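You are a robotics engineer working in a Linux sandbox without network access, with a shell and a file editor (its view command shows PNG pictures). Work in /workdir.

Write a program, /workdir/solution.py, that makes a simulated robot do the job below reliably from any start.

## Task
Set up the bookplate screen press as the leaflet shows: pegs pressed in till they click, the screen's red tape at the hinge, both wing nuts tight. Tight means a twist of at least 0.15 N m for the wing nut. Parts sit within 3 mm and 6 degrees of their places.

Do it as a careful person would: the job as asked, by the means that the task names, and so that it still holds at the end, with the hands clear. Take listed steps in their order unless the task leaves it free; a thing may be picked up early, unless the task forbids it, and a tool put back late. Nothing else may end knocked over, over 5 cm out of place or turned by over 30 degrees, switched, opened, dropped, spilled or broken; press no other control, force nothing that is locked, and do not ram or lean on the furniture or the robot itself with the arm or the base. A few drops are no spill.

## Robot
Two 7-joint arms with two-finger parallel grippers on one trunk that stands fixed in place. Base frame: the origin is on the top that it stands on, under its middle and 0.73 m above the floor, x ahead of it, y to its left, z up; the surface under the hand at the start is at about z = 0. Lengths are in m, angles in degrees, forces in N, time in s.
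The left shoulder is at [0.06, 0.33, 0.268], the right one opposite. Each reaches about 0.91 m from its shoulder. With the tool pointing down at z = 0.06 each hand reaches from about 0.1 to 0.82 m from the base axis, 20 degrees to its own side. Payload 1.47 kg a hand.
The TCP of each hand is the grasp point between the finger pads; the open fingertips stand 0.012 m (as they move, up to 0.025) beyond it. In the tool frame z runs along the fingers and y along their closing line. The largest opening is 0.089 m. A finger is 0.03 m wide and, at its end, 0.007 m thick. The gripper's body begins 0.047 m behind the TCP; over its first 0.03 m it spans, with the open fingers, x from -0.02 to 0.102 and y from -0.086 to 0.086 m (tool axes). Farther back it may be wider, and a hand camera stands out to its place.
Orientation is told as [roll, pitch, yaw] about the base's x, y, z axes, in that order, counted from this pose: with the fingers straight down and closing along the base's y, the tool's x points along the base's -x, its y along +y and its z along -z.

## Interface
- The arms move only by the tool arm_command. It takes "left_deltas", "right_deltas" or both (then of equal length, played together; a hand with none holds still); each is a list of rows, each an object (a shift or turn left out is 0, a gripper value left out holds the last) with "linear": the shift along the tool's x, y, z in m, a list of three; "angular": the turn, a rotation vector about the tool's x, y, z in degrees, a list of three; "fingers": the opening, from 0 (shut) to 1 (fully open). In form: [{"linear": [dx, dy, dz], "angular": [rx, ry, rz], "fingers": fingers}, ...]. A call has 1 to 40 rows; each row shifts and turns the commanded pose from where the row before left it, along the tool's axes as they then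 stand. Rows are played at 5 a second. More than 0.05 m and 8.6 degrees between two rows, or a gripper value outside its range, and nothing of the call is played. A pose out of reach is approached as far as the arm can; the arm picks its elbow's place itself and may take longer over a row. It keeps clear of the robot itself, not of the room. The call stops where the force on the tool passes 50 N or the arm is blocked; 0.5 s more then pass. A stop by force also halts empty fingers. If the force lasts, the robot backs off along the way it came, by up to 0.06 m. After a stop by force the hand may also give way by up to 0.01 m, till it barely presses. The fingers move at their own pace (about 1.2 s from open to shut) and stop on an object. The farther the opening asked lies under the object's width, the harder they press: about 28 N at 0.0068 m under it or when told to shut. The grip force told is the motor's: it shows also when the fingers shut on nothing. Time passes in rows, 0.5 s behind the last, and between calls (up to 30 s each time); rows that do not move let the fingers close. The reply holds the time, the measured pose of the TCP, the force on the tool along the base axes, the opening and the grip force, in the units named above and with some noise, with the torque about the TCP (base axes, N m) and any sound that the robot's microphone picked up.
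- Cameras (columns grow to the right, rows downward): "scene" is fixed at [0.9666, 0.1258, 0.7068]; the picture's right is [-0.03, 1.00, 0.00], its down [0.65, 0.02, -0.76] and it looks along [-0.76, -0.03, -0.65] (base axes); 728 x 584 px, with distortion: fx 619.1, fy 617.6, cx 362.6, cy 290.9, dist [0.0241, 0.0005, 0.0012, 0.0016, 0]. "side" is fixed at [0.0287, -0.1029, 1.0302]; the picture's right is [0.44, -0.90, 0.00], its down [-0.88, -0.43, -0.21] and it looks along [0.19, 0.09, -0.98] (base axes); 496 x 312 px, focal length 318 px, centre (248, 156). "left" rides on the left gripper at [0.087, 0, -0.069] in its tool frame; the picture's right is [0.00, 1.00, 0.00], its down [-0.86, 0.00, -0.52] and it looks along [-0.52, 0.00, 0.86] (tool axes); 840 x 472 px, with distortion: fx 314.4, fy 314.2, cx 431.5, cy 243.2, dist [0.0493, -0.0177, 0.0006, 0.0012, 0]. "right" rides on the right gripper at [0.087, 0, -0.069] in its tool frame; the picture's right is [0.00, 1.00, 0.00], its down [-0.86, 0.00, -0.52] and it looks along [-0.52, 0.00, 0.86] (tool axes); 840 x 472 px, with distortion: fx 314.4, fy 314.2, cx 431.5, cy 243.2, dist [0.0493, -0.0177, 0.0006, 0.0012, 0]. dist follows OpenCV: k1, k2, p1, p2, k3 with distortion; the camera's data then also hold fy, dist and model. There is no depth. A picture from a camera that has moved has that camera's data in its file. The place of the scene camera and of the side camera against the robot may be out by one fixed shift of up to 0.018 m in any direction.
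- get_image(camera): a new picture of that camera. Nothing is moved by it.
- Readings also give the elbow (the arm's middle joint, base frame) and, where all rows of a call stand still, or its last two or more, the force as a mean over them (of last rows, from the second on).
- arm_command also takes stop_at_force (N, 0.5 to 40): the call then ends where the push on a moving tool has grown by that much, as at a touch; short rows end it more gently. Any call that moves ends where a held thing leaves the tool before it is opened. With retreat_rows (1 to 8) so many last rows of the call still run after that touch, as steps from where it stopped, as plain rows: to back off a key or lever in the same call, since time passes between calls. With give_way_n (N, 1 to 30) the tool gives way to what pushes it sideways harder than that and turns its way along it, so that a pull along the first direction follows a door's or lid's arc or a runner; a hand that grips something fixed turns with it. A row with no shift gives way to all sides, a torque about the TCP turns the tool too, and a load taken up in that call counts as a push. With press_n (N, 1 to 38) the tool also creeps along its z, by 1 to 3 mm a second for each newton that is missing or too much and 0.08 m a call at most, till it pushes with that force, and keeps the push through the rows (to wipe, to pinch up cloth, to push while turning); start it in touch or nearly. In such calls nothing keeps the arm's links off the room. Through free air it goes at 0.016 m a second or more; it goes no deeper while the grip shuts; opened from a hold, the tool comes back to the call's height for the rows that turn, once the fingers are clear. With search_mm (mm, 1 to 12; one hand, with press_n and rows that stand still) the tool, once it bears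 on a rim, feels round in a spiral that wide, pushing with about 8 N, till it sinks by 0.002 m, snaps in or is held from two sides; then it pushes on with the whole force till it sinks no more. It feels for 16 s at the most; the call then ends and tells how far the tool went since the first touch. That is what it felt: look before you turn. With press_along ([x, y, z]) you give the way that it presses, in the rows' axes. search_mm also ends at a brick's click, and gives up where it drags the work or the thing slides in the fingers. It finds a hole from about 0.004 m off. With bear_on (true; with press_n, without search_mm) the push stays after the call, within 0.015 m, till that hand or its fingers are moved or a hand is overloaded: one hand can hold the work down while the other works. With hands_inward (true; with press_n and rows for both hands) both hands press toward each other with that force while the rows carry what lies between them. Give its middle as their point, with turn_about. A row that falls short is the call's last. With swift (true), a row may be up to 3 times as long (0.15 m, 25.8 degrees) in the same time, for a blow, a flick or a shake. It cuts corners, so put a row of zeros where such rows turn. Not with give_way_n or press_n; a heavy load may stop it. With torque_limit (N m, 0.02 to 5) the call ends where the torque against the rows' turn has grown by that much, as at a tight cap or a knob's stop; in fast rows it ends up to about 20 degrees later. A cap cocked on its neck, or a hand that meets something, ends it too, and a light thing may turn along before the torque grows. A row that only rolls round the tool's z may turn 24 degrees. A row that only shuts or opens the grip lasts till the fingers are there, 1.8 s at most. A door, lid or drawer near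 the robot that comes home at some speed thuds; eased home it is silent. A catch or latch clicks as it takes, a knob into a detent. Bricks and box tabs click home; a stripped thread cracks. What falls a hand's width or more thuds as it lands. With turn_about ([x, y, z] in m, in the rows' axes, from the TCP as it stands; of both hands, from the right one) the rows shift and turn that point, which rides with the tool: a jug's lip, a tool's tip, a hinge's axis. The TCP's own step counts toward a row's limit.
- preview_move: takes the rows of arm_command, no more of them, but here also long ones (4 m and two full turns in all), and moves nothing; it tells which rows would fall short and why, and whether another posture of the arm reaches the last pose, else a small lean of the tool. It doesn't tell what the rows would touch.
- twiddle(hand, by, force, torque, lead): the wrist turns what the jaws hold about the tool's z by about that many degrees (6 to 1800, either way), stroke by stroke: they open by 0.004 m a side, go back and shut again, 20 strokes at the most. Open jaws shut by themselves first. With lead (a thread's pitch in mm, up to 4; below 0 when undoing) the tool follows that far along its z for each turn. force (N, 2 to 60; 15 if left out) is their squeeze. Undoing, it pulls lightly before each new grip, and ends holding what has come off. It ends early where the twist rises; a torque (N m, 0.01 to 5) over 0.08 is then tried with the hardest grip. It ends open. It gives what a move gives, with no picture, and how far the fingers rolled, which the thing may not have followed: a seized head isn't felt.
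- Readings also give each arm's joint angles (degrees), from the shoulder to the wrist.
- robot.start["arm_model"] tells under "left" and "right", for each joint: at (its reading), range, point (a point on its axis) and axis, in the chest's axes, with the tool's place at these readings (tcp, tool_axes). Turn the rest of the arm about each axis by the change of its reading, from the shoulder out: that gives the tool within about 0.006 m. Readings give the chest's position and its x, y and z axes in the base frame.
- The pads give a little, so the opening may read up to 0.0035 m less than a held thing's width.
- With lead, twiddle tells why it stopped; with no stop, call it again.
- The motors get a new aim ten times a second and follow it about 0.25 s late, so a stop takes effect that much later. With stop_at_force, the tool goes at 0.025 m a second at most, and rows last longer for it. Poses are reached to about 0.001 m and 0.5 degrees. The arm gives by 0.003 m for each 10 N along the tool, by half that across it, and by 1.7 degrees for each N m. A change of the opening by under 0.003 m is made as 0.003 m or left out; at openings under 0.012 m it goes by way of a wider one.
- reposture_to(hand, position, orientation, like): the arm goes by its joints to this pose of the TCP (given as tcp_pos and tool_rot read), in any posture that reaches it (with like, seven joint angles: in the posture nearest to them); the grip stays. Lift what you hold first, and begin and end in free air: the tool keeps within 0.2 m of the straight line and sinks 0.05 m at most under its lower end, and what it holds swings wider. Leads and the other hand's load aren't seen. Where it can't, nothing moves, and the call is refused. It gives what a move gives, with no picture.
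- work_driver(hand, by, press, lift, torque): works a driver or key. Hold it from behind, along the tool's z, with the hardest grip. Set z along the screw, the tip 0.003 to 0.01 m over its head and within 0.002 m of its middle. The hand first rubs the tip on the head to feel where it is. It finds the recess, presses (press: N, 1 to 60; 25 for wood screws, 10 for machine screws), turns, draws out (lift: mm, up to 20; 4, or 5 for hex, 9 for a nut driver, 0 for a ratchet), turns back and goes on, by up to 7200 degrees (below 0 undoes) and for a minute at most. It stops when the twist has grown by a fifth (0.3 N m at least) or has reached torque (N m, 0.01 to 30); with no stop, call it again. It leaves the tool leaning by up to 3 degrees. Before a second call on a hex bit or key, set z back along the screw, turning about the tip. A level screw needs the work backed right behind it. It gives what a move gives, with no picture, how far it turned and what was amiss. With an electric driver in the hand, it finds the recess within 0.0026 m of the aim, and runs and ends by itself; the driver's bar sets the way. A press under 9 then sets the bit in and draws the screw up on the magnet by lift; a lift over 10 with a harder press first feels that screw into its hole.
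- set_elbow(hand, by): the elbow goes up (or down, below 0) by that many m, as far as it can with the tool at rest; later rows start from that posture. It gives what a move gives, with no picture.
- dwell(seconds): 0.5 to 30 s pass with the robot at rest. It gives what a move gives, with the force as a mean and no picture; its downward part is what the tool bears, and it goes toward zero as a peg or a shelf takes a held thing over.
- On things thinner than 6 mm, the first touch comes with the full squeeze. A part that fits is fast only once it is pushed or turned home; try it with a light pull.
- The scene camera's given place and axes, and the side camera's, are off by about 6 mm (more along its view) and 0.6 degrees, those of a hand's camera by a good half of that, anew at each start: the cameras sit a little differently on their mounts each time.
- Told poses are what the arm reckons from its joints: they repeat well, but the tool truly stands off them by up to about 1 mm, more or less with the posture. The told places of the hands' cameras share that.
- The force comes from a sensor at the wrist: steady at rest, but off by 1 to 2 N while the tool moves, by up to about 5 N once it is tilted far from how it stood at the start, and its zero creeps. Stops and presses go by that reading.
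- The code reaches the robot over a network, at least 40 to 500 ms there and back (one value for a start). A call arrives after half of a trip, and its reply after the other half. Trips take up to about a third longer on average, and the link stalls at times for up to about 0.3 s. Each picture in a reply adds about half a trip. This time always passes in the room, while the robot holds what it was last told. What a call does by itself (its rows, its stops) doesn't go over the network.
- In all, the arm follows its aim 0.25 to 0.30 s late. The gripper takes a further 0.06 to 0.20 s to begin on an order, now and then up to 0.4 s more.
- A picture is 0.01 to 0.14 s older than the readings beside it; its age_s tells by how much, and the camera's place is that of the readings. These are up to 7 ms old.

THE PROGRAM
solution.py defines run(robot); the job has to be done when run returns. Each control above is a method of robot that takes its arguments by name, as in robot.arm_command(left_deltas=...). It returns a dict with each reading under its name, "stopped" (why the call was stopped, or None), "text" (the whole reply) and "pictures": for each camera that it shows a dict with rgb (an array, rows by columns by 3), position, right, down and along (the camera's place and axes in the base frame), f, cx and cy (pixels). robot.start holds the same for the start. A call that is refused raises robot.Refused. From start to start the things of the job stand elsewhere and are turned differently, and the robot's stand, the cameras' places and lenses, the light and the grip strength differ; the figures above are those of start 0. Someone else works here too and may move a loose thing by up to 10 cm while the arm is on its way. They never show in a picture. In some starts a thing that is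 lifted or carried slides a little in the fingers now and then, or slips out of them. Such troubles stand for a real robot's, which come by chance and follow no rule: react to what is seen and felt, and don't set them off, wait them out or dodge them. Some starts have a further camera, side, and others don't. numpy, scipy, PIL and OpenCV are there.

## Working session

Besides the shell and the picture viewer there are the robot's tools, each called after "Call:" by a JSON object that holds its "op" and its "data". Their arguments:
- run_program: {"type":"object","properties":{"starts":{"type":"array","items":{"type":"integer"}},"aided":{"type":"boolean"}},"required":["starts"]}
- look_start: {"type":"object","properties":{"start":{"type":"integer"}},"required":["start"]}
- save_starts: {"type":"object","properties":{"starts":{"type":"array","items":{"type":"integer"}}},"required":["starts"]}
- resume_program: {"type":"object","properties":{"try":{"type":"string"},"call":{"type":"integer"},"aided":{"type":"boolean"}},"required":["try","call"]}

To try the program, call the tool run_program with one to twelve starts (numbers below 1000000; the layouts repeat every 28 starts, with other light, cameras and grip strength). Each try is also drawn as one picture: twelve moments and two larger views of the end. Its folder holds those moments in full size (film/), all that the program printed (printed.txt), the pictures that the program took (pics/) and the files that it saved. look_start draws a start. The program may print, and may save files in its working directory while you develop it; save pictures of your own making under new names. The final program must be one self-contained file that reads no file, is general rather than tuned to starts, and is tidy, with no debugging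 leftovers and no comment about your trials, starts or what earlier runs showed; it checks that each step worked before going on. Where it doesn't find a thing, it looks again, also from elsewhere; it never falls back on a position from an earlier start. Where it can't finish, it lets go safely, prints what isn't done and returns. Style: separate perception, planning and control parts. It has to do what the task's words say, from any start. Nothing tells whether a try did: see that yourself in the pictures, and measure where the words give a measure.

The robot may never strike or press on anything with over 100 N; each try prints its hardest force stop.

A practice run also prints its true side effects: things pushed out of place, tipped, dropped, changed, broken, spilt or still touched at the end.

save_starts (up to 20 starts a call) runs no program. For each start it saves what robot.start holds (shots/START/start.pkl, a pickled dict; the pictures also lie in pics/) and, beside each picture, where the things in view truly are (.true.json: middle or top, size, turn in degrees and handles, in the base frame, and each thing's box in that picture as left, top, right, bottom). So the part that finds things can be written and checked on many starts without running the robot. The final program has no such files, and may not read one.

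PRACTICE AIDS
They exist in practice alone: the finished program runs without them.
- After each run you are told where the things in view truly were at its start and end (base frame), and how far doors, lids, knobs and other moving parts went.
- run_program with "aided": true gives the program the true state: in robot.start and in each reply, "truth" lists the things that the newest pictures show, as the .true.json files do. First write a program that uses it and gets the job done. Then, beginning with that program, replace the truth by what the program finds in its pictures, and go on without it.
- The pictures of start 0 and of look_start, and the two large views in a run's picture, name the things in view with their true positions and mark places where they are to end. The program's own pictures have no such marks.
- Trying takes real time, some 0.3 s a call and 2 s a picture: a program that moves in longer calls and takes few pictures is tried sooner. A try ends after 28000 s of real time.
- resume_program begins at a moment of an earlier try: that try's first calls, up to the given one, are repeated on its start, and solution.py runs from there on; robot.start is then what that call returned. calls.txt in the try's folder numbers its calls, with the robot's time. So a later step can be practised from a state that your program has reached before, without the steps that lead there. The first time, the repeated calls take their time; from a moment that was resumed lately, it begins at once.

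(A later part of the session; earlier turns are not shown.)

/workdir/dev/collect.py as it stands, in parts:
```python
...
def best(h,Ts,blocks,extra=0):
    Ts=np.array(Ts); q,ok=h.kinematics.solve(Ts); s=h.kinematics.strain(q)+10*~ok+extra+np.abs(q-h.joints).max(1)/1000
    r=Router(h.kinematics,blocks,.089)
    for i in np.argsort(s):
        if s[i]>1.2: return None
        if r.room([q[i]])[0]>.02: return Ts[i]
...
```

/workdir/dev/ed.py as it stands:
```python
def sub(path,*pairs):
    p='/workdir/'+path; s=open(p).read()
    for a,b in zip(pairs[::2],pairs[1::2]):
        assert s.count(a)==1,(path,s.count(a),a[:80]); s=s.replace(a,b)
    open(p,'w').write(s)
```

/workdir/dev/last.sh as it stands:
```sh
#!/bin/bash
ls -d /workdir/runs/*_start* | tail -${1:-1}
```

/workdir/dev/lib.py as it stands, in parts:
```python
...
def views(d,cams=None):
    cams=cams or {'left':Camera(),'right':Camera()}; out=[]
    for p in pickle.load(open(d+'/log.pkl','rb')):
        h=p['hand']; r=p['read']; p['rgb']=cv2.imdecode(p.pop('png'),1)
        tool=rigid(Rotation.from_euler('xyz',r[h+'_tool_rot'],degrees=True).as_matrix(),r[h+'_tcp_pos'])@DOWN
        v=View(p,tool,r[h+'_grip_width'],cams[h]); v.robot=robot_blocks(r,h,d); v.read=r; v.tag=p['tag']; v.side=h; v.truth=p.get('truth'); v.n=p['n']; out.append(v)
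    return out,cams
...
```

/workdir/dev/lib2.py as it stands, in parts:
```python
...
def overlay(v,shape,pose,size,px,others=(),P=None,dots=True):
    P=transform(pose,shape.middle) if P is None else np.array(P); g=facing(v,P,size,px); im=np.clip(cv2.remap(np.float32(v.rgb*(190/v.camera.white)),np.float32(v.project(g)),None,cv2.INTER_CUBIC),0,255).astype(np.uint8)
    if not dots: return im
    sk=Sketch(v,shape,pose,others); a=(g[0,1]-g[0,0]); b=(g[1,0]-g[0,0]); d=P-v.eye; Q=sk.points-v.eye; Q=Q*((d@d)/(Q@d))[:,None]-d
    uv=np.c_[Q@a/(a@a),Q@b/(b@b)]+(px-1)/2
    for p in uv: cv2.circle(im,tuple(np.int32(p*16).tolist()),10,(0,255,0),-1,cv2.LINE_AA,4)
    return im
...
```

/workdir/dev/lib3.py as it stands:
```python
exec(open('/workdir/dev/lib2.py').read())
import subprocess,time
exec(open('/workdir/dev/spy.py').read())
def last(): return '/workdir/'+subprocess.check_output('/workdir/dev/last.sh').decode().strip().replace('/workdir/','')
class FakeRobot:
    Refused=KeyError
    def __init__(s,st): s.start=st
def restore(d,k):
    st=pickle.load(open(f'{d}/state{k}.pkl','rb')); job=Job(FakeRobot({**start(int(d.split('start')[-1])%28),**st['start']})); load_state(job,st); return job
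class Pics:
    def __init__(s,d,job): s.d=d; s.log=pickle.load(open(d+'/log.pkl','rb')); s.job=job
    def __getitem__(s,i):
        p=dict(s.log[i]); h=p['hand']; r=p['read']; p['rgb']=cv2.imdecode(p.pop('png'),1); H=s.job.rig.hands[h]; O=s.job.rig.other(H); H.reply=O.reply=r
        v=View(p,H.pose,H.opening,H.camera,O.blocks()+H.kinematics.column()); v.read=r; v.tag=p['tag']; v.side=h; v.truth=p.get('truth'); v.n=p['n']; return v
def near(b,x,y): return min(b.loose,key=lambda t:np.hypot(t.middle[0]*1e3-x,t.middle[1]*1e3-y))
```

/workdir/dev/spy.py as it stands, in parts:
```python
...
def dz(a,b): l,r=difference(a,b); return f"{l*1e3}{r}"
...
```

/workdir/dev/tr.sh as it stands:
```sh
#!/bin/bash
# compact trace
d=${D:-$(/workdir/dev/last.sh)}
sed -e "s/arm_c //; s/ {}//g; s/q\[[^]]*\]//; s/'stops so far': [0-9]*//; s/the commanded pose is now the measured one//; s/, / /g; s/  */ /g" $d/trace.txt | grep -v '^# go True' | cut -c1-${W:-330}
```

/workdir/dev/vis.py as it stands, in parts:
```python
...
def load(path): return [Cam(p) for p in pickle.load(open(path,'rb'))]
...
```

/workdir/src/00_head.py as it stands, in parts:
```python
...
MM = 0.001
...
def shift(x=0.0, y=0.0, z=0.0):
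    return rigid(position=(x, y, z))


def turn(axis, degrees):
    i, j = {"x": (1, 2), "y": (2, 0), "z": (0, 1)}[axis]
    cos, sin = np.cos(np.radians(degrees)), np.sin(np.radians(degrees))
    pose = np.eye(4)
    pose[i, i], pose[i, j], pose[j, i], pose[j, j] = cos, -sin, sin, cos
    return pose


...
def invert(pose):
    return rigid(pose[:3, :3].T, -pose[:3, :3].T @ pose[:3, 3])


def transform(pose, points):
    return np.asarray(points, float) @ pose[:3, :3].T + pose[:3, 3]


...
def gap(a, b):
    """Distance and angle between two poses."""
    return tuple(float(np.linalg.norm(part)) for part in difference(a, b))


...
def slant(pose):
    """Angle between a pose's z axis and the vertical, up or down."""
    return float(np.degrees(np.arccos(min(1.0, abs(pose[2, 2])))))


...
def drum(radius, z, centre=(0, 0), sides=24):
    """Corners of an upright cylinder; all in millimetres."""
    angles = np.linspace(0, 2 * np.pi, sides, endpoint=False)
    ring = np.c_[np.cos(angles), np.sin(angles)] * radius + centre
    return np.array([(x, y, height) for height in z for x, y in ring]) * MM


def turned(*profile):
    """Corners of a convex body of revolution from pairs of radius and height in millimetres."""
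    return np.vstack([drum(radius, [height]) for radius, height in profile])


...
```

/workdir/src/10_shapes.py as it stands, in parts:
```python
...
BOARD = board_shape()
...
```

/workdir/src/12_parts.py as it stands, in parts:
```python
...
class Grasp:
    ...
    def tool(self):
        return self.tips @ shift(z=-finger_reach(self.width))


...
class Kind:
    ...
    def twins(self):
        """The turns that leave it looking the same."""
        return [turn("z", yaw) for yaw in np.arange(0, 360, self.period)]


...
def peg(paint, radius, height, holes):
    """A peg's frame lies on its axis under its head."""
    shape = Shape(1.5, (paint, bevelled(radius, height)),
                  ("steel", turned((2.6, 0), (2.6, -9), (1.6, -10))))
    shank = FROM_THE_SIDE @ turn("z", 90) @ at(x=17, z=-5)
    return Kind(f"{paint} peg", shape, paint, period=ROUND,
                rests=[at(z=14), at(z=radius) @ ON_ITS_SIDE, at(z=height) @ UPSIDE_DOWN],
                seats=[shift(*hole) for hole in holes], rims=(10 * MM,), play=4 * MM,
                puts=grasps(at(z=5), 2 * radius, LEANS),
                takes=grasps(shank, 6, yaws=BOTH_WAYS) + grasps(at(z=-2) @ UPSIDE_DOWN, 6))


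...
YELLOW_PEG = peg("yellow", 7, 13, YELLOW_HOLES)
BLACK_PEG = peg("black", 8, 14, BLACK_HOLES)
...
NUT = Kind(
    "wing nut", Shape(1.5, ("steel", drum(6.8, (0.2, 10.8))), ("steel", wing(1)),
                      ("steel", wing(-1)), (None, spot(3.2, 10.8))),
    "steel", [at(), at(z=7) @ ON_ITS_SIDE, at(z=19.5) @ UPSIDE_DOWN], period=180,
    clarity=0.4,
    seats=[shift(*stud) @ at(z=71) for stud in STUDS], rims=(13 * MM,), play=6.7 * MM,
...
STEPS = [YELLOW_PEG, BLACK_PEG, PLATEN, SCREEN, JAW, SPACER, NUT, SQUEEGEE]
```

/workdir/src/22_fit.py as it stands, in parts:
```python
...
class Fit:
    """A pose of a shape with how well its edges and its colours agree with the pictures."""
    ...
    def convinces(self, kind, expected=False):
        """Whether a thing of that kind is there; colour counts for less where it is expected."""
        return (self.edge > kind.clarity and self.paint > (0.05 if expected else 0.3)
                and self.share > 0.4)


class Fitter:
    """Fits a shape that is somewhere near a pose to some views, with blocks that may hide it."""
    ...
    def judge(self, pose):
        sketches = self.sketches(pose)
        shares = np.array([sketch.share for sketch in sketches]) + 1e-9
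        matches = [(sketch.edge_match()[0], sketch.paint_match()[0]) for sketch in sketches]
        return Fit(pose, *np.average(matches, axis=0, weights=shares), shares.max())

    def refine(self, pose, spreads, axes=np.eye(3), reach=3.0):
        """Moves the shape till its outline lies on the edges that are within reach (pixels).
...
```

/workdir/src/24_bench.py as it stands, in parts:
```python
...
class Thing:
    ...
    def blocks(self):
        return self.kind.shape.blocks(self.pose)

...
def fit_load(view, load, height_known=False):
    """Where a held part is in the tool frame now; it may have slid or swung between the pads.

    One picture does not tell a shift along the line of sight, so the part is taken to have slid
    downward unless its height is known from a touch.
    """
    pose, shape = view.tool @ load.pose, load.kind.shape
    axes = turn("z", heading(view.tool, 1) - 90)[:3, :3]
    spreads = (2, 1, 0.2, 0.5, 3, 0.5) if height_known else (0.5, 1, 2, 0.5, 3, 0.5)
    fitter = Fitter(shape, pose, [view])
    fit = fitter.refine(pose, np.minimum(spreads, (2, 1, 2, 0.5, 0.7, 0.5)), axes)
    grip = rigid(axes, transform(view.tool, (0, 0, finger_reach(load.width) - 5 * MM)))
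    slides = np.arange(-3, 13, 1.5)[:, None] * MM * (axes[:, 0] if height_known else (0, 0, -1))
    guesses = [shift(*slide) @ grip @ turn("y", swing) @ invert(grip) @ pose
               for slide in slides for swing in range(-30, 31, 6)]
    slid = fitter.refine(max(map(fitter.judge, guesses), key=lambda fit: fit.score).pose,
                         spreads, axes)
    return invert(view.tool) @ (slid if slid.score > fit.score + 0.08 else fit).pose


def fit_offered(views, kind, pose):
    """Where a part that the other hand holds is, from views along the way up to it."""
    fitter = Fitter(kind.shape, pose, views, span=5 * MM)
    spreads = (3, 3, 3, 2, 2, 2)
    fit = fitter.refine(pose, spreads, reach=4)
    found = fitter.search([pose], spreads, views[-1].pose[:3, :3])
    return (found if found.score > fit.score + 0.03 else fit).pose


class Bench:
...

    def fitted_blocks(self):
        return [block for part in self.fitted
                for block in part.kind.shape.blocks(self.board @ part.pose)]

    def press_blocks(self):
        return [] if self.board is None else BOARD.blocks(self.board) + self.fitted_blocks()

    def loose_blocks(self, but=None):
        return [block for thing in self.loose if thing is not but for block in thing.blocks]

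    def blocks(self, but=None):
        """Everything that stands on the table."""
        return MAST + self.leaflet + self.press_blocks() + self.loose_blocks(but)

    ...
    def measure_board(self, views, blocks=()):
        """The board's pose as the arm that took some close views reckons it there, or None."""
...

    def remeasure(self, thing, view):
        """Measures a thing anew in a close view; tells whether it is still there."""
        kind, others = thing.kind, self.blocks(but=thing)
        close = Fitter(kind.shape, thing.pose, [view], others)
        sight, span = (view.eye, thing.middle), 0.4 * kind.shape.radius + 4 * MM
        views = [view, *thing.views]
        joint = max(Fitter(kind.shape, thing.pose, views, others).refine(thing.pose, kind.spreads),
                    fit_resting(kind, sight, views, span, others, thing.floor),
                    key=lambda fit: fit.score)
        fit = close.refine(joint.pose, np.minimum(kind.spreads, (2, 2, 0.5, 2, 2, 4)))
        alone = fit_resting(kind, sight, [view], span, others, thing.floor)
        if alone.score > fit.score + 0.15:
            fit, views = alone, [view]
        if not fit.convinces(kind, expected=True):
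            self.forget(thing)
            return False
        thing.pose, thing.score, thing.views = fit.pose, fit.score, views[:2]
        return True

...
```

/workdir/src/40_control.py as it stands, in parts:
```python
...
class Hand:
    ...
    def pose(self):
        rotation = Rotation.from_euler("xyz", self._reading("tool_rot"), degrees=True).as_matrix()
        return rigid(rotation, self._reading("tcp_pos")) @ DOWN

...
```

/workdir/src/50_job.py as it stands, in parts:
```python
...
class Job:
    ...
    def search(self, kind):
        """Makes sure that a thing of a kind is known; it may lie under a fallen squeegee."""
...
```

```bash
cd /workdir && cat > /tmp/e.py <<'EOF'
exec(open('/workdir/dev/ed.py').read())
sub('src/12_parts.py','''("steel", turned((2.6, 0), (2.6, -9), (1.6, -10))))''','''("steel", drum(2.5, (-9.6, 0), sides=12)))''')
sub('src/24_bench.py','''    guesses = [shift(*slide) @ grip @ turn("y", swing) @ invert(grip) @ pose
               for slide in slides for swing in range(-30, 31, 6)]
    slid = fitter.refine(max(map(fitter.judge, guesses), key=lambda fit: fit.score).pose,
                         spreads, axes)
    return invert(view.tool) @ (slid if slid.score > fit.score + 0.08 else fit).pose
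''','''    guesses = [shift(*slide) @ grip @ turn("y", swing) @ invert(grip) @ pose
               for slide in slides for swing in range(-30, 31, 6)]

    def belief(fit):
        return fit.score - min(0.2, 0.015 * gap(fit.pose, pose)[1])

    slid = fitter.refine(max(map(fitter.judge, guesses), key=belief).pose, spreads, axes)
    return invert(view.tool) @ (slid if belief(slid) > belief(fit) + 0.05 else fit).pose
''')
EOF
python3 /tmp/e.py
cat > /tmp/v.py <<'EOF'
exec(open('/workdir/dev/lib3.py').read())
np.set_printoptions(precision=1)
for d,k,K,key,idx in (('022',3,YELLOW_PEG,'yellow',(4,5,6,7)),('022',3,BLACK_PEG,'black',(18,19,20,21)),('023',12,NUT,'wing',(12,13,14,15))):
    d=f'/workdir/runs/{d}_start0'; job=restore(d,k); P=Pics(d,job); V=[P[i] for i in idx]; print([v.side for v in V])
    g=V[0]; t=min([t for t in V[-1].truth if key in t['name']],key=lambda t:np.linalg.norm(t['centre']-g.tool[:3,3]))
    c=[(g.tool@invert(gr.tool)@tw) for gr in K.takes[:4] for tw in K.twins[:1]]
    F=Fitter(K.shape,c[0],V); best=max((F.refine(p,(2,2,2,2,2,2)) for p in c),key=lambda f:f.score); p0=min(c,key=lambda p:gap(p,best.pose)[1])
    err=lambda f:((transform(f.pose,K.shape.middle)-t['centre'])*1e3,round(f.edge,2),round(slant(f.pose)-t['tilt'],1))
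    print('nominal',err(F.judge(p0)))
    for name,W in (('all',V),('taker',V[1:]),('giver+last',[V[0],V[3]]),('giver+2',V[:3])):
        for sp in (1,3):
            for dx in (0,2):
                print(name,sp,dx,err(Fitter(K.shape,p0,W).refine(shift(dx*1e-3,0,-dx*.5e-3)@p0,(sp,sp,sp,2,2,2),reach=4)),end=' | ')
        print()
EOF
python3 /tmp/v.py | sed 's/np.float64//g; s/array//g; s/  */ /g'
```

```text
['left', 'right', 'right', 'right']
nominal (([-0.2, 1. , -0.3]), (0.73), 0.4)
all 1 0 (([0.1, 0.7, 0.1]), (0.8), -0.1) | all 1 2 (([0.2, 0.7, 0.1]), (0.8), -0.3) | all 3 0 (([0.1, 0.7, 0.1]), (0.8), -0.1) | all 3 2 (([0.1, 0.7, 0.1]), (0.8), -0.1) | 
taker 1 0 (([ 0.2, -0.8, 0.4]), (0.8), -0.2) | taker 1 2 (([ 0.2, -0.8, 0.4]), (0.8), -0.3) | taker 3 0 (([ 0.2, -1.6, 0.6]), (0.79), -0.1) | taker 3 2 (([ 0.2, -1.6, 0.6]), (0.79), -0.1) | 
giver+last 1 0 (([0.2, 0.9, 0.4]), (0.79), 1.1) | giver+last 1 2 (([0.2, 0.9, 0.4]), (0.78), 0.9) | giver+last 3 0 (([0.1, 0.9, 0.4]), (0.79), 1.3) | giver+last 3 2 (([0.2, 0.9, 0.4]), (0.79), 1.2) | 
giver+2 1 0 (([-0. , 0.7, 0.1]), (0.82), -0.0) | giver+2 1 2 (([0.1, 0.7, 0.1]), (0.82), -0.4) | giver+2 3 0 (([-0. , 0.7, 0.1]), (0.82), 0.0) | giver+2 3 2 (([0. , 0.7, 0.1]), (0.82), -0.1) | 
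['left', 'right', 'right', 'right']
nominal (([-0.5, -1.2, 0.6]), (0.4), 0.0)
all 1 0 (([-0.5, 0.8, 0.1]), (0.44), 0.3) | all 1 2 (([-0.5, 0.8, 0.1]), (0.44), 0.1) | all 3 0 (([-0.6, 2.1, -0.1]), (0.46), -0.2) | all 3 2 (([-0.6, 2.1, -0.1]), (0.45), -0.0) | 
taker 1 0 (([-0.6, 1. , -0.1]), (0.45), -0.4) | taker 1 2 (([-0.5, 1. , -0.1]), (0.45), -0.5) | taker 3 0 (([-0.7, 2.3, -0.3]), (0.47), -0.8) | taker 3 2 (([-0.7, 2.3, -0.3]), (0.47), -0.7) | 
giver+last 1 0 (([-0.4, -0.4, 0.1]), (0.36), -0.6) | giver+last 1 2 (([-0.3, -0.6, 0.1]), (0.36), 0.2) | giver+last 3 0 (([-0.6, 3.3, -0.1]), (0.42), 0.2) | giver+last 3 2 (([-0.5, 3. , -0.1]), (0.42), 0.1) | 
giver+2 1 0 (([-0.2, -0.5, 0.7]), (0.49), -0.4) | giver+2 1 2 (([-0.2, -0.5, 0.7]), (0.48), -0.3) | giver+2 3 0 (([-0.3, -0.1, 0.7]), (0.49), -0.4) | giver+2 3 2 (([-0.5, 1.3, 0.1]), (0.48), 0.4) | 
['left', 'right', 'right', 'right']
nominal (([-0.8, -0.4, -1.1]), (0.27), 2.1)
all 1 0 (([-0.3, -0.3, -0.1]), (0.5), 1.1) | all 1 2 (([-0. , -0.2, 0.1]), (0.49), 0.5) | all 3 0 (([-0.3, -0.3, -0. ]), (0.49), 1.1) | all 3 2 (([-0. , -0.2, 0.1]), (0.5), 0.4) | 
taker 1 0 (([ 0. , -0.7, 0.2]), (0.51), 2.2) | taker 1 2 (([ 0.7, -1. , 0.4]), (0.51), 1.9) | taker 3 0 (([ 1.2, -1.5, 0.6]), (0.52), 2.5) | taker 3 2 (([-0.6, 0.4, -0.6]), (0.44), 2.0) | 
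giver+last 1 0 (([-0.3, -0.3, 0. ]), (0.49), 0.8) | giver+last 1 2 (([ 0.1, -0.1, -0.2]), (0.44), 0.8) | giver+last 3 0 (([-0.2, -0.3, 0.1]), (0.49), 0.8) | giver+last 3 2 (([ 0.1, -0.2, -0.1]), (0.44), 0.9) | 
giver+2 1 0 (([-0.3, -0.2, -0.2]), (0.49), 1.0) | giver+2 1 2 (([-0. , -0.2, -0.1]), (0.5), 1.0) | giver+2 3 0 (([-0.2, -0.2, -0.1]), (0.49), 1.0) | giver+2 3 2 (([ 0. , -0.2, -0. ]), (0.5), 1.1) | 
```

```bash
cd /workdir && cat > /tmp/e.py <<'EOF'
exec(open('/workdir/dev/ed.py').read())
sub('src/24_bench.py','''    """Where a part that the other hand holds is, from views along the way up to it."""
    fitter = Fitter(kind.shape, pose, views, span=5 * MM)
    spreads = (3, 3, 3, 2, 2, 2)
    fit = fitter.refine(pose, spreads, reach=4)
    found = fitter.search([pose], spreads, views[-1].pose[:3, :3])
    return (found if found.score > fit.score + 0.03 else fit).pose
''','''    """Where a part is that one hand holds out, from views of both hands."""
    fitter = Fitter(kind.shape, pose, views, span=6 * MM)
    fit = fitter.refine(pose, (1, 1, 1, 2, 2, 2), reach=4)
    found = fitter.search([pose], (3, 3, 3, 5, 5, 5), views[-1].pose[:3, :3])
    return (found if found.score > fit.score + 0.08 else fit).pose
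''','''    def fitted_blocks(self):
        return [block for part in self.fitted
                for block in part.kind.shape.blocks(self.board @ part.pose)]

    def press_blocks(self):
        return [] if self.board is None else BOARD.blocks(self.board) + self.fitted_blocks()
''','''    def fitted_blocks(self, but=None):
        return [block for part in self.fitted if part is not but
                for block in part.kind.shape.blocks(self.board @ part.pose)]

    def press_blocks(self, but=None):
        return [] if self.board is None else BOARD.blocks(self.board) + self.fitted_blocks(but)
''','''self.leaflet + self.press_blocks() + self.loose_blocks(but)''','''self.leaflet + self.press_blocks(but) + self.loose_blocks(but)''',
'''    def remeasure(self, thing, view):''','''    def inspect(self, part, seat, view):
        """Measures a part that was set into a seat; tells whether it is there, at most its play
        above it. Its pose is kept in the board's frame."""
        kind, board = part.kind, self.measure_board([view])
        if board is None:
            return False
        fitter = Fitter(kind.shape, board @ seat, [view], self.blocks(but=part))
        turns = range(0, 180, 10) if kind is NUT else [0]
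        guesses = [board @ seat @ shift(z=height) @ turn("z", yaw)
                   for height in np.arange(0, kind.play + MM, 1.5 * MM) for yaw in turns]
        best = sorted(map(fitter.judge, guesses), key=lambda fit: -fit.score)[:3]
        fit = max((fitter.refine(guess.pose, (0.5, 0.5, 1.5, 1, 1, 3), reach=2.5) for guess in best),
                  key=lambda fit: fit.score)
        if not fit.convinces(kind, expected=True):
            return False
        part.pose = invert(board) @ fit.pose
        return True

    def remeasure(self, thing, view):''')
EOF
python3 /tmp/e.py
cat > /tmp/v.py <<'EOF'
exec(open('/workdir/dev/lib3.py').read())
np.set_printoptions(precision=1)
def states(d): return sorted(int(f.split('state')[-1][:-4]) for f in glob.glob(d+'/state*.pkl'))
SE=[None]+[(K,s) for K in STEPS for s in K.seats for _ in range(2 if K is NUT else 1)]
_c=Fit.convinces
def conv(f,k,expected=False): print(f'e{f.edge:.2f} p{f.paint:.2f} s{f.share:.2f}',end=' '); return _c(f,k,expected)
Fit.convinces=conv; ims=[]
for d in sys.argv[1:]:
  for k in states(d):
    if not k: continue
    job=restore(d,k); P=Pics(d,job); n=pickle.load(open(f'{d}/state{k}.pkl','rb'))['n']; i=max(j for j,p in enumerate(P.log) if p['n']<=n); v=P[i]; b=job.bench
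    K,seat=SE[k]; part=min((p for p in b.fitted if p.kind is K),key=lambda p:gap(p.pose,seat)[0]); t=time.time()
    print(k,K.name,end=' '); ok=b.inspect(part,seat,v); print(ok,dz(seat,part.pose),f'{time.time()-t:.1f}s')
    ims.append(overlay(v,K.shape,b.board@part.pose,K.shape.radius*2.6+.01,250,b.blocks(but=part)))
ims+=[ims[0]*0]*(-len(ims)%5)
cv2.imwrite('/tmp/a.png',np.vstack([np.hstack(ims[k:k+5]) for k in range(0,len(ims),5)])[...,::-1])
EOF
cp /tmp/v.py dev/t_insp.py; python3 dev/t_insp.py runs/020_start0 runs/022_start0 runs/023_start0
```

```text
1 yellow peg e0.68 p0.57 s0.93 True [ 0.1 -0.  -0.5][-0.   0.4 -0. ] 0.3s
2 yellow peg e0.70 p0.94 s0.91 True [-0.2  0.2 -0.8][-0.1 -0.3 -0. ] 0.2s
3 yellow peg e0.80 p0.75 s1.00 True [-0.2  0.2  2.6][0.  0.1 0. ] 0.2s
4 black peg e0.74 p0.85 s1.00 True [0.1 0.2 1.5][-0.2 -0.1 -0. ] 0.2s
5 black peg e0.76 p0.90 s0.98 True [-0.1 -0.6 -0.1][0.4 0.1 0.1] 0.3s
6 platen e0.88 p0.95 s0.99 True [ 0.3  0.3 -0.1][-0.1 -0.1 -0.5] 0.2s
7 screen e0.87 p0.75 s0.90 True [-0.9  0.   0.8][0.1 0.4 0.1] 0.2s
8 jaw e0.84 p0.87 s0.93 True [-0.2  0.4  0.7][-0.3 -0.7  0.3] 0.2s
9 jaw e0.60 p0.62 s0.93 True [ 0.1 -0.2  0. ][-0.1  0.2 -0.5] 0.2s
10 spacer e0.77 p0.83 s0.80 True [ 0.4 -0.4 -0.3][ 0.3  0.1 -0.2] 0.2s
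11 spacer e0.66 p0.77 s0.80 True [0.1 0.5 0.7][ 0.   0.2 -0. ] 0.2s
12 wing nut e0.64 p0.79 s1.00 True [-0.2  0.1  5.7][-0.2  0.  -1.9] 0.3s
13 wing nut e0.49 p0.78 s1.00 True [0.  0.1 0.4][  0.2  -0.3 147.7] 0.3s
14 wing nut e0.69 p0.85 s1.00 True [ 0.  -0.1  7. ][ 0.2 -0.1  0.1] 0.3s
15 wing nut e0.48 p0.49 s0.93 True [0.1 0.1 0.1][  0.5  -0.3 160.1] 0.4s
16 squeegee e0.61 p0.84 s0.95 True [-0.2  0.1  0.6][-0.4  0.2  0.1] 0.2s
```

View /tmp/a.png

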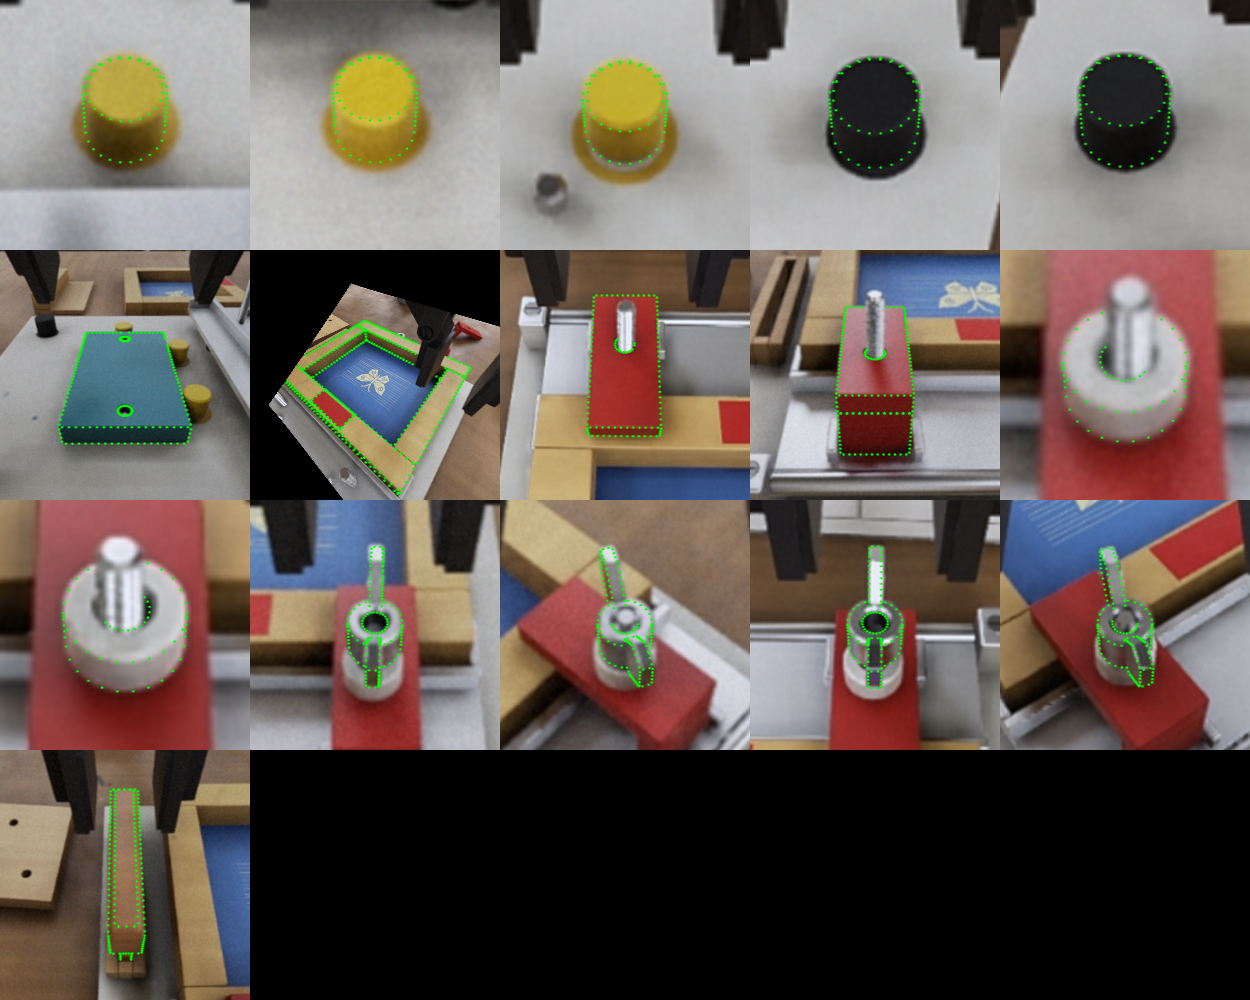

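```bash
cd /workdir && python3 - <<'EOF'
import pickle
L=pickle.load(open('runs/022_start0/log.pkl','rb'))
for i in (11,16,23,26,29):
    print(i,[(t['name'][:3],t['centre'],t['tilt']) for t in L[i]['truth'] if 'peg' in t['name'] and 'rack' not in t['name'] and t['centre'][2]>.018])
EOF
D=runs/022_start0 W=150 dev/tr.sh | awk '$1>=286 && $1<=309 || $1>=350 && $1<=367 || $1>=432 && $1<=446' | grep -v '^#'
```

```text
11 [('yel', [0.372, 0.155, 0.022], 1), ('yel', [0.372, 0.105, 0.022], 1), ('yel', [0.334, 0.184, 0.022], 6)]
16 [('yel', [0.372, 0.155, 0.022], 0), ('yel', [0.372, 0.105, 0.022], 0), ('yel', [0.335, 0.184, 0.022], 2), ('bla', [0.27, 0.198, 0.023], 3)]
23 [('yel', [0.372, 0.155, 0.022], 0), ('yel', [0.372, 0.105, 0.022], 0), ('yel', [0.335, 0.184, 0.022], 1), ('bla', [0.27, 0.198, 0.023], 2), ('bla', [0.27, 0.061, 0.023], 3)]
26 [('yel', [0.372, 0.155, 0.022], 0), ('yel', [0.372, 0.105, 0.022], 0), ('yel', [0.335, 0.184, 0.022], 1), ('bla', [0.27, 0.198, 0.023], 1), ('bla', [0.27, 0.061, 0.023], 3)]
29 [('yel', [0.372, 0.155, 0.022], 0), ('yel', [0.372, 0.105, 0.022], 0), ('yel', [0.335, 0.184, 0.022], 1), ('bla', [0.27, 0.198, 0.023], 1), ('bla', [0.27, 0.061, 0.023], 3)]
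286 388.9 r 1 p[331.3 186.4 58. ] r[-0.6 9.7 134.9] F[0.5 0.8 9.0] M[0.08 0.03 0.02] w13.7/27.5 
287 389.6 r 1 p[331.3 186.4 58. ] r[-0.6 9.7 134.9] F[-0.1 0.0 10.8] M[0.04 0.04 0.02] w13.7/27.9 
288 390.4 r 1 p[331.2 186.4 57.7] r[-0.7 9.8 134.8] F[0.9 -0.2 11.8] M[0.02 0.01 0.01] w13.7/28.1 
289 391.2 r 1 p[331.2 186.2 57.6] r[-0.9 9.7 134.9] F[0.7 0.5 12.9] M[0.03 0.0 0.02] w13.7/28.8 
290 392.0 r 1 p[331.2 186.5 57.5] r[-0.8 9.7 134.9] F[0.4 -0.2 14.6] M[0.02 0.03 0.02] w13.7/28.0 
291 392.8 r 1 p[331.2 186.3 57.5] r[-1.0 9.6 134.8] F[1.3 0.4 15.4] M[0.04 0.02 0.02] w13.7/27.9 
292 393.6 r 1 p[331.1 186.3 57.4] r[-1.1 9.7 134.8] F[0.9 -0.1 17.1] M[0.0 0.02 0.02] w13.7/28.1 
293 394.3 r 1 p[331.1 186.2 57.3] r[-1.2 9.6 134.8] F[0.8 0.6 17.9] M[0.03 0.01 0.02] w13.7/28.5 
294 395.1 r 1 p[331.1 186.2 57.2] r[-1.2 9.6 134.8] F[0.3 -0.2 19.7] M[0.0 0.02 0.02] w13.7/27.2 
295 395.9 r 1 p[331.2 186.3 56.9] r[-1.3 9.5 134.8] F[0.5 1.1 20.3] M[0.02 0.02 0.01] w13.7/28.0 
296 396.7 r 1 p[331.3 186.3 56.8] r[-1.3 9.5 134.8] F[0.1 0.0 22.3] M[0.02 0.06 0.02] w13.7/27.9 
297 397.5 r 1 p[331.3 186.5 56.5] r[-1.4 9.5 134.8] F[1.0 0.2 23.3] M[0.0 0.02 0.02] w13.7/27.7 
298 398.3 r 1 p[331.3 186.3 56.3] r[-1.6 9.4 134.8] F[1.0 1.2 24.3] M[0.01 0.01 0.02] w13.7/27.6 
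299 399.1 r 1 p[331.2 186.5 55.8] r[-1.6 9.4 134.8] F[0.7 0.8 25.4] M[0.01 0.02 0.02] w13.7/28.1 
300 399.9 r 1 p[331. 186.4 55.2] r[-1.6 9.4 134.8] F[0.6 1.4 26.6] M[0.02 0.04 0.01] w13.7/27.9 
301 400.6 r 1 p[331. 186.4 55.1] r[-1.5 9.4 134.8] F[-0.2 -1.1 28.7] M[-0.02 0.07 0.02] w13.7/28.0 
302 401.4 r 1 p[331. 186.4 55.1] r[-1.7 9.4 134.7] F[1.1 0.5 29.1] M[-0.02 0.03 0.01] w13.7/27.7 
303 402.2 r 1 p[331. 186.3 54.8] r[-1.9 9.3 134.7] F[1.1 1.4 30.0] M[0.01 0.04 0.02] w13.7/28.1 
304 403.0 r 1 p[331.3 186.4 54.4] r[-1.9 9.3 134.7] F[0.5 0.3 31.9] M[0.0 0.06 0.02] w13.7/27.8 
305 403.8 r 1 p[331.4 185.8 51.3] r[-1.7 9.6 134.6] F[1.3 1.6 28.9] M[-0.13 -0.02 -0.04] w13.7/28.1 {'heard': 'snap'}
306 404.6 r 1 p[331.9 186.3 51.2] r[-0.5 9.8 134.9] F[2.8 3.0 0.5] M[0.19 0.01 0.05] w13.7/28.1 
307 405.4 r 1 p[332.1 186.5 51.2] r[-0.1 9.8 134.9] F[0.4 -0.4 3.1] M[0.03 0.1 0.01] w13.7/27.7 
308 406.4 r 1 p[332.2 186.8 50.9] r[-0.1 9.9 134.9] F[0.9 0.8 2.7] M[0.01 0.04 0.02] w21.7/0.0 
309 407.3 r 2 p[332. 186.2 59.7] r[-0.1 9.9 134.9] F[0.6 -0.2 0.4] M[0.04 0.1 0.01] w21.7/0.0 
350 450.9 r 1 p[271.1 193.8 57. ] r[0.3 8.2 -74.8] F[1.3 0.2 7.6] M[0.05 0.07 0.02] w16.0/28.4 
351 451.7 r 1 p[271.2 193.6 56.6] r[0.4 8.4 -74.7] F[1.5 1.6 8.2] M[0.12 0.05 0.02] w16.0/27.7 
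352 452.5 r 1 p[271.1 193.9 55.2] r[0.2 8.2 -74.7] F[0.3 -0.6 9.4] M[0.02 0.14 0.03] w16.0/28.6 
353 453.3 r 1 p[271. 193.8 55.2] r[0.4 8.4 -74.7] F[1.5 1.3 8.9] M[0.09 0.09 0.03] w16.0/28.1 
354 454.1 r 1 p[271. 193.8 55.2] r[0.3 8.4 -74.7] F[0.8 -0.5 12.5] M[0.04 0.11 0.03] w16.0/27.6 
355 454.8 r 1 p[271. 193.7 55.1] r[0.4 8.5 -74.7] F[0.9 0.5 13.1] M[0.08 0.13 0.03] w16.0/27.5 
356 455.6 r 1 p[271. 193.7 54.8] r[0.4 8.5 -74.7] F[0.6 -0.1 14.7] M[0.06 0.14 0.03] w16.0/28.0 
357 456.4 r 1 p[271.2 193.3 54.7] r[0.5 8.7 -74.6] F[0.2 0.4 16.0] M[0.1 0.1 0.03] w16.0/28.0 
358 457.3 r 1 p[271.1 193.3 54.5] r[0.6 8.7 -74.7] F[0.8 -0.2 17.4] M[0.09 0.08 0.02] w16.0/27.2 
359 458.1 r 1 p[270.8 193.4 53.8] r[0.6 8.7 -74.7] F[0.7 -0.8 18.9] M[0.06 0.1 0.03] w16.0/27.7 
360 458.9 r 1 p[270.8 193.3 53.7] r[0.7 8.9 -74.6] F[0.5 -0.2 20.3] M[0.1 0.11 0.03] w16.0/28.0 
361 459.6 r 1 p[270.7 193.1 53.6] r[0.8 9.1 -74.7] F[1.6 1.2 20.5] M[0.15 0.06 0.03] w16.0/27.9 
362 460.4 r 1 p[270.8 193.2 51.3] r[0.7 9.0 -74.6] F[1.1 3.0 17.6] M[0.17 0.06 0.02] w16.0/27.7 
363 461.2 r 1 p[270.9 193.4 50.2] r[0.7 8.9 -74.7] F[0.8 1.4 19.1] M[0.08 0.06 0.02] w16.0/28.2 {'heard': 'snap'}
364 462.0 r 1 p[270.8 194. 50. ] r[0.2 8.0 -74.7] F[2.1 2.3 2.2] M[0.09 0.03 0.03] w16.0/27.9 
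365 462.8 r 1 p[270.9 194.1 50. ] r[0.0 7.8 -74.8] F[-0.2 0.2 1.7] M[0.04 0.12 0.04] w16.0/27.9 
366 464.3 r 1 p[271.7 194.4 49.7] r[-0.1 7.8 -74.8] F[0.6 -0.2 0.6] M[0.02 0.08 0.03] w22.4/0.1 
367 465.2 r 2 p[271.8 194.3 59.6] r[-0.1 7.9 -74.8] F[0.7 -0.1 0.5] M[0.01 0.1 0.02] w22.4/0.1 
432 564.1 r 1 p[269.6 61.6 55.6] r[-0.6 -0.1 104.6] F[0.5 -0.2 5.7] M[-0.02 0.14 0.02] w16.0/28.0 
433 564.9 r 1 p[269.6 61.4 55.5] r[-0.6 -0.2 104.7] F[0.4 0.9 6.3] M[0.02 0.13 0.02] w16.0/27.8 
434 565.7 r 1 p[269.5 61.6 54.6] r[-0.8 -0.3 104.6] F[1.7 1.1 6.9] M[0.02 0.07 0.02] w16.0/27.8 
435 566.5 r 1 p[269.5 61.5 53.8] r[-0.7 -0.3 104.6] F[1.3 0.4 9.5] M[-0.03 0.11 0.02] w16.0/28.6 
436 567.3 r 1 p[269.5 61.6 53.7] r[-0.7 -0.2 104.6] F[0.8 -0.3 10.9] M[-0.05 0.12 0.02] w16.0/28.1 
437 568.1 r 1 p[269.5 61.5 53.3] r[-0.7 -0.4 104.6] F[0.7 0.8 12.0] M[-0.02 0.13 0.02] w16.0/28.2 
438 568.9 r 1 p[269.4 61.5 52.7] r[-0.8 -0.4 104.6] F[1.9 0.1 14.0] M[-0.02 0.1 0.01] w16.0/27.8 
439 569.6 r 1 p[269.4 61.4 52.3] r[-0.9 -0.5 104.6] F[1.7 1.0 15.6] M[0.0 0.12 0.01] w16.0/27.5 
440 570.4 r 1 p[269.4 61.4 51. ] r[-0.9 -0.5 104.6] F[1.5 1.7 14.9] M[0.01 0.09 0.02] w16.0/27.7 
441 571.2 r 1 p[269.5 61.2 50. ] r[-0.9 -0.5 104.6] F[1.4 1.7 14.9] M[0.01 0.09 0.02] w16.0/27.8 
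442 572.0 r 1 p[269.3 61.4 49. ] r[-0.9 -0.5 104.6] F[1.4 1.3 15.6] M[-0.02 0.1 0.02] w16.0/28.0 {'heard': 'snap'}
443 572.8 r 1 p[269.4 61.7 49. ] r[-0.6 0.0 104.6] F[2.6 1.3 0.1] M[0.03 0.06 0.02] w16.0/27.8 
444 573.7 r 1 p[269.5 61.8 49. ] r[-0.4 0.1 104.6] F[0.8 -0.5 3.9] M[-0.06 0.14 0.01] w16.0/27.8 
445 574.5 r 1 p[269.5 61.8 49. ] r[-0.4 0.1 104.6] F[1.1 0.4 1.1] M[-0.04 0.13 0.01] w16.0/27.7 
446 575.5 r 1 p[269.5 61.7 48.9] r[-0.4 0.1 104.6] F[0.8 0.2 0.6] M[-0.04 0.12 0.01] w22.8/0.0 
```

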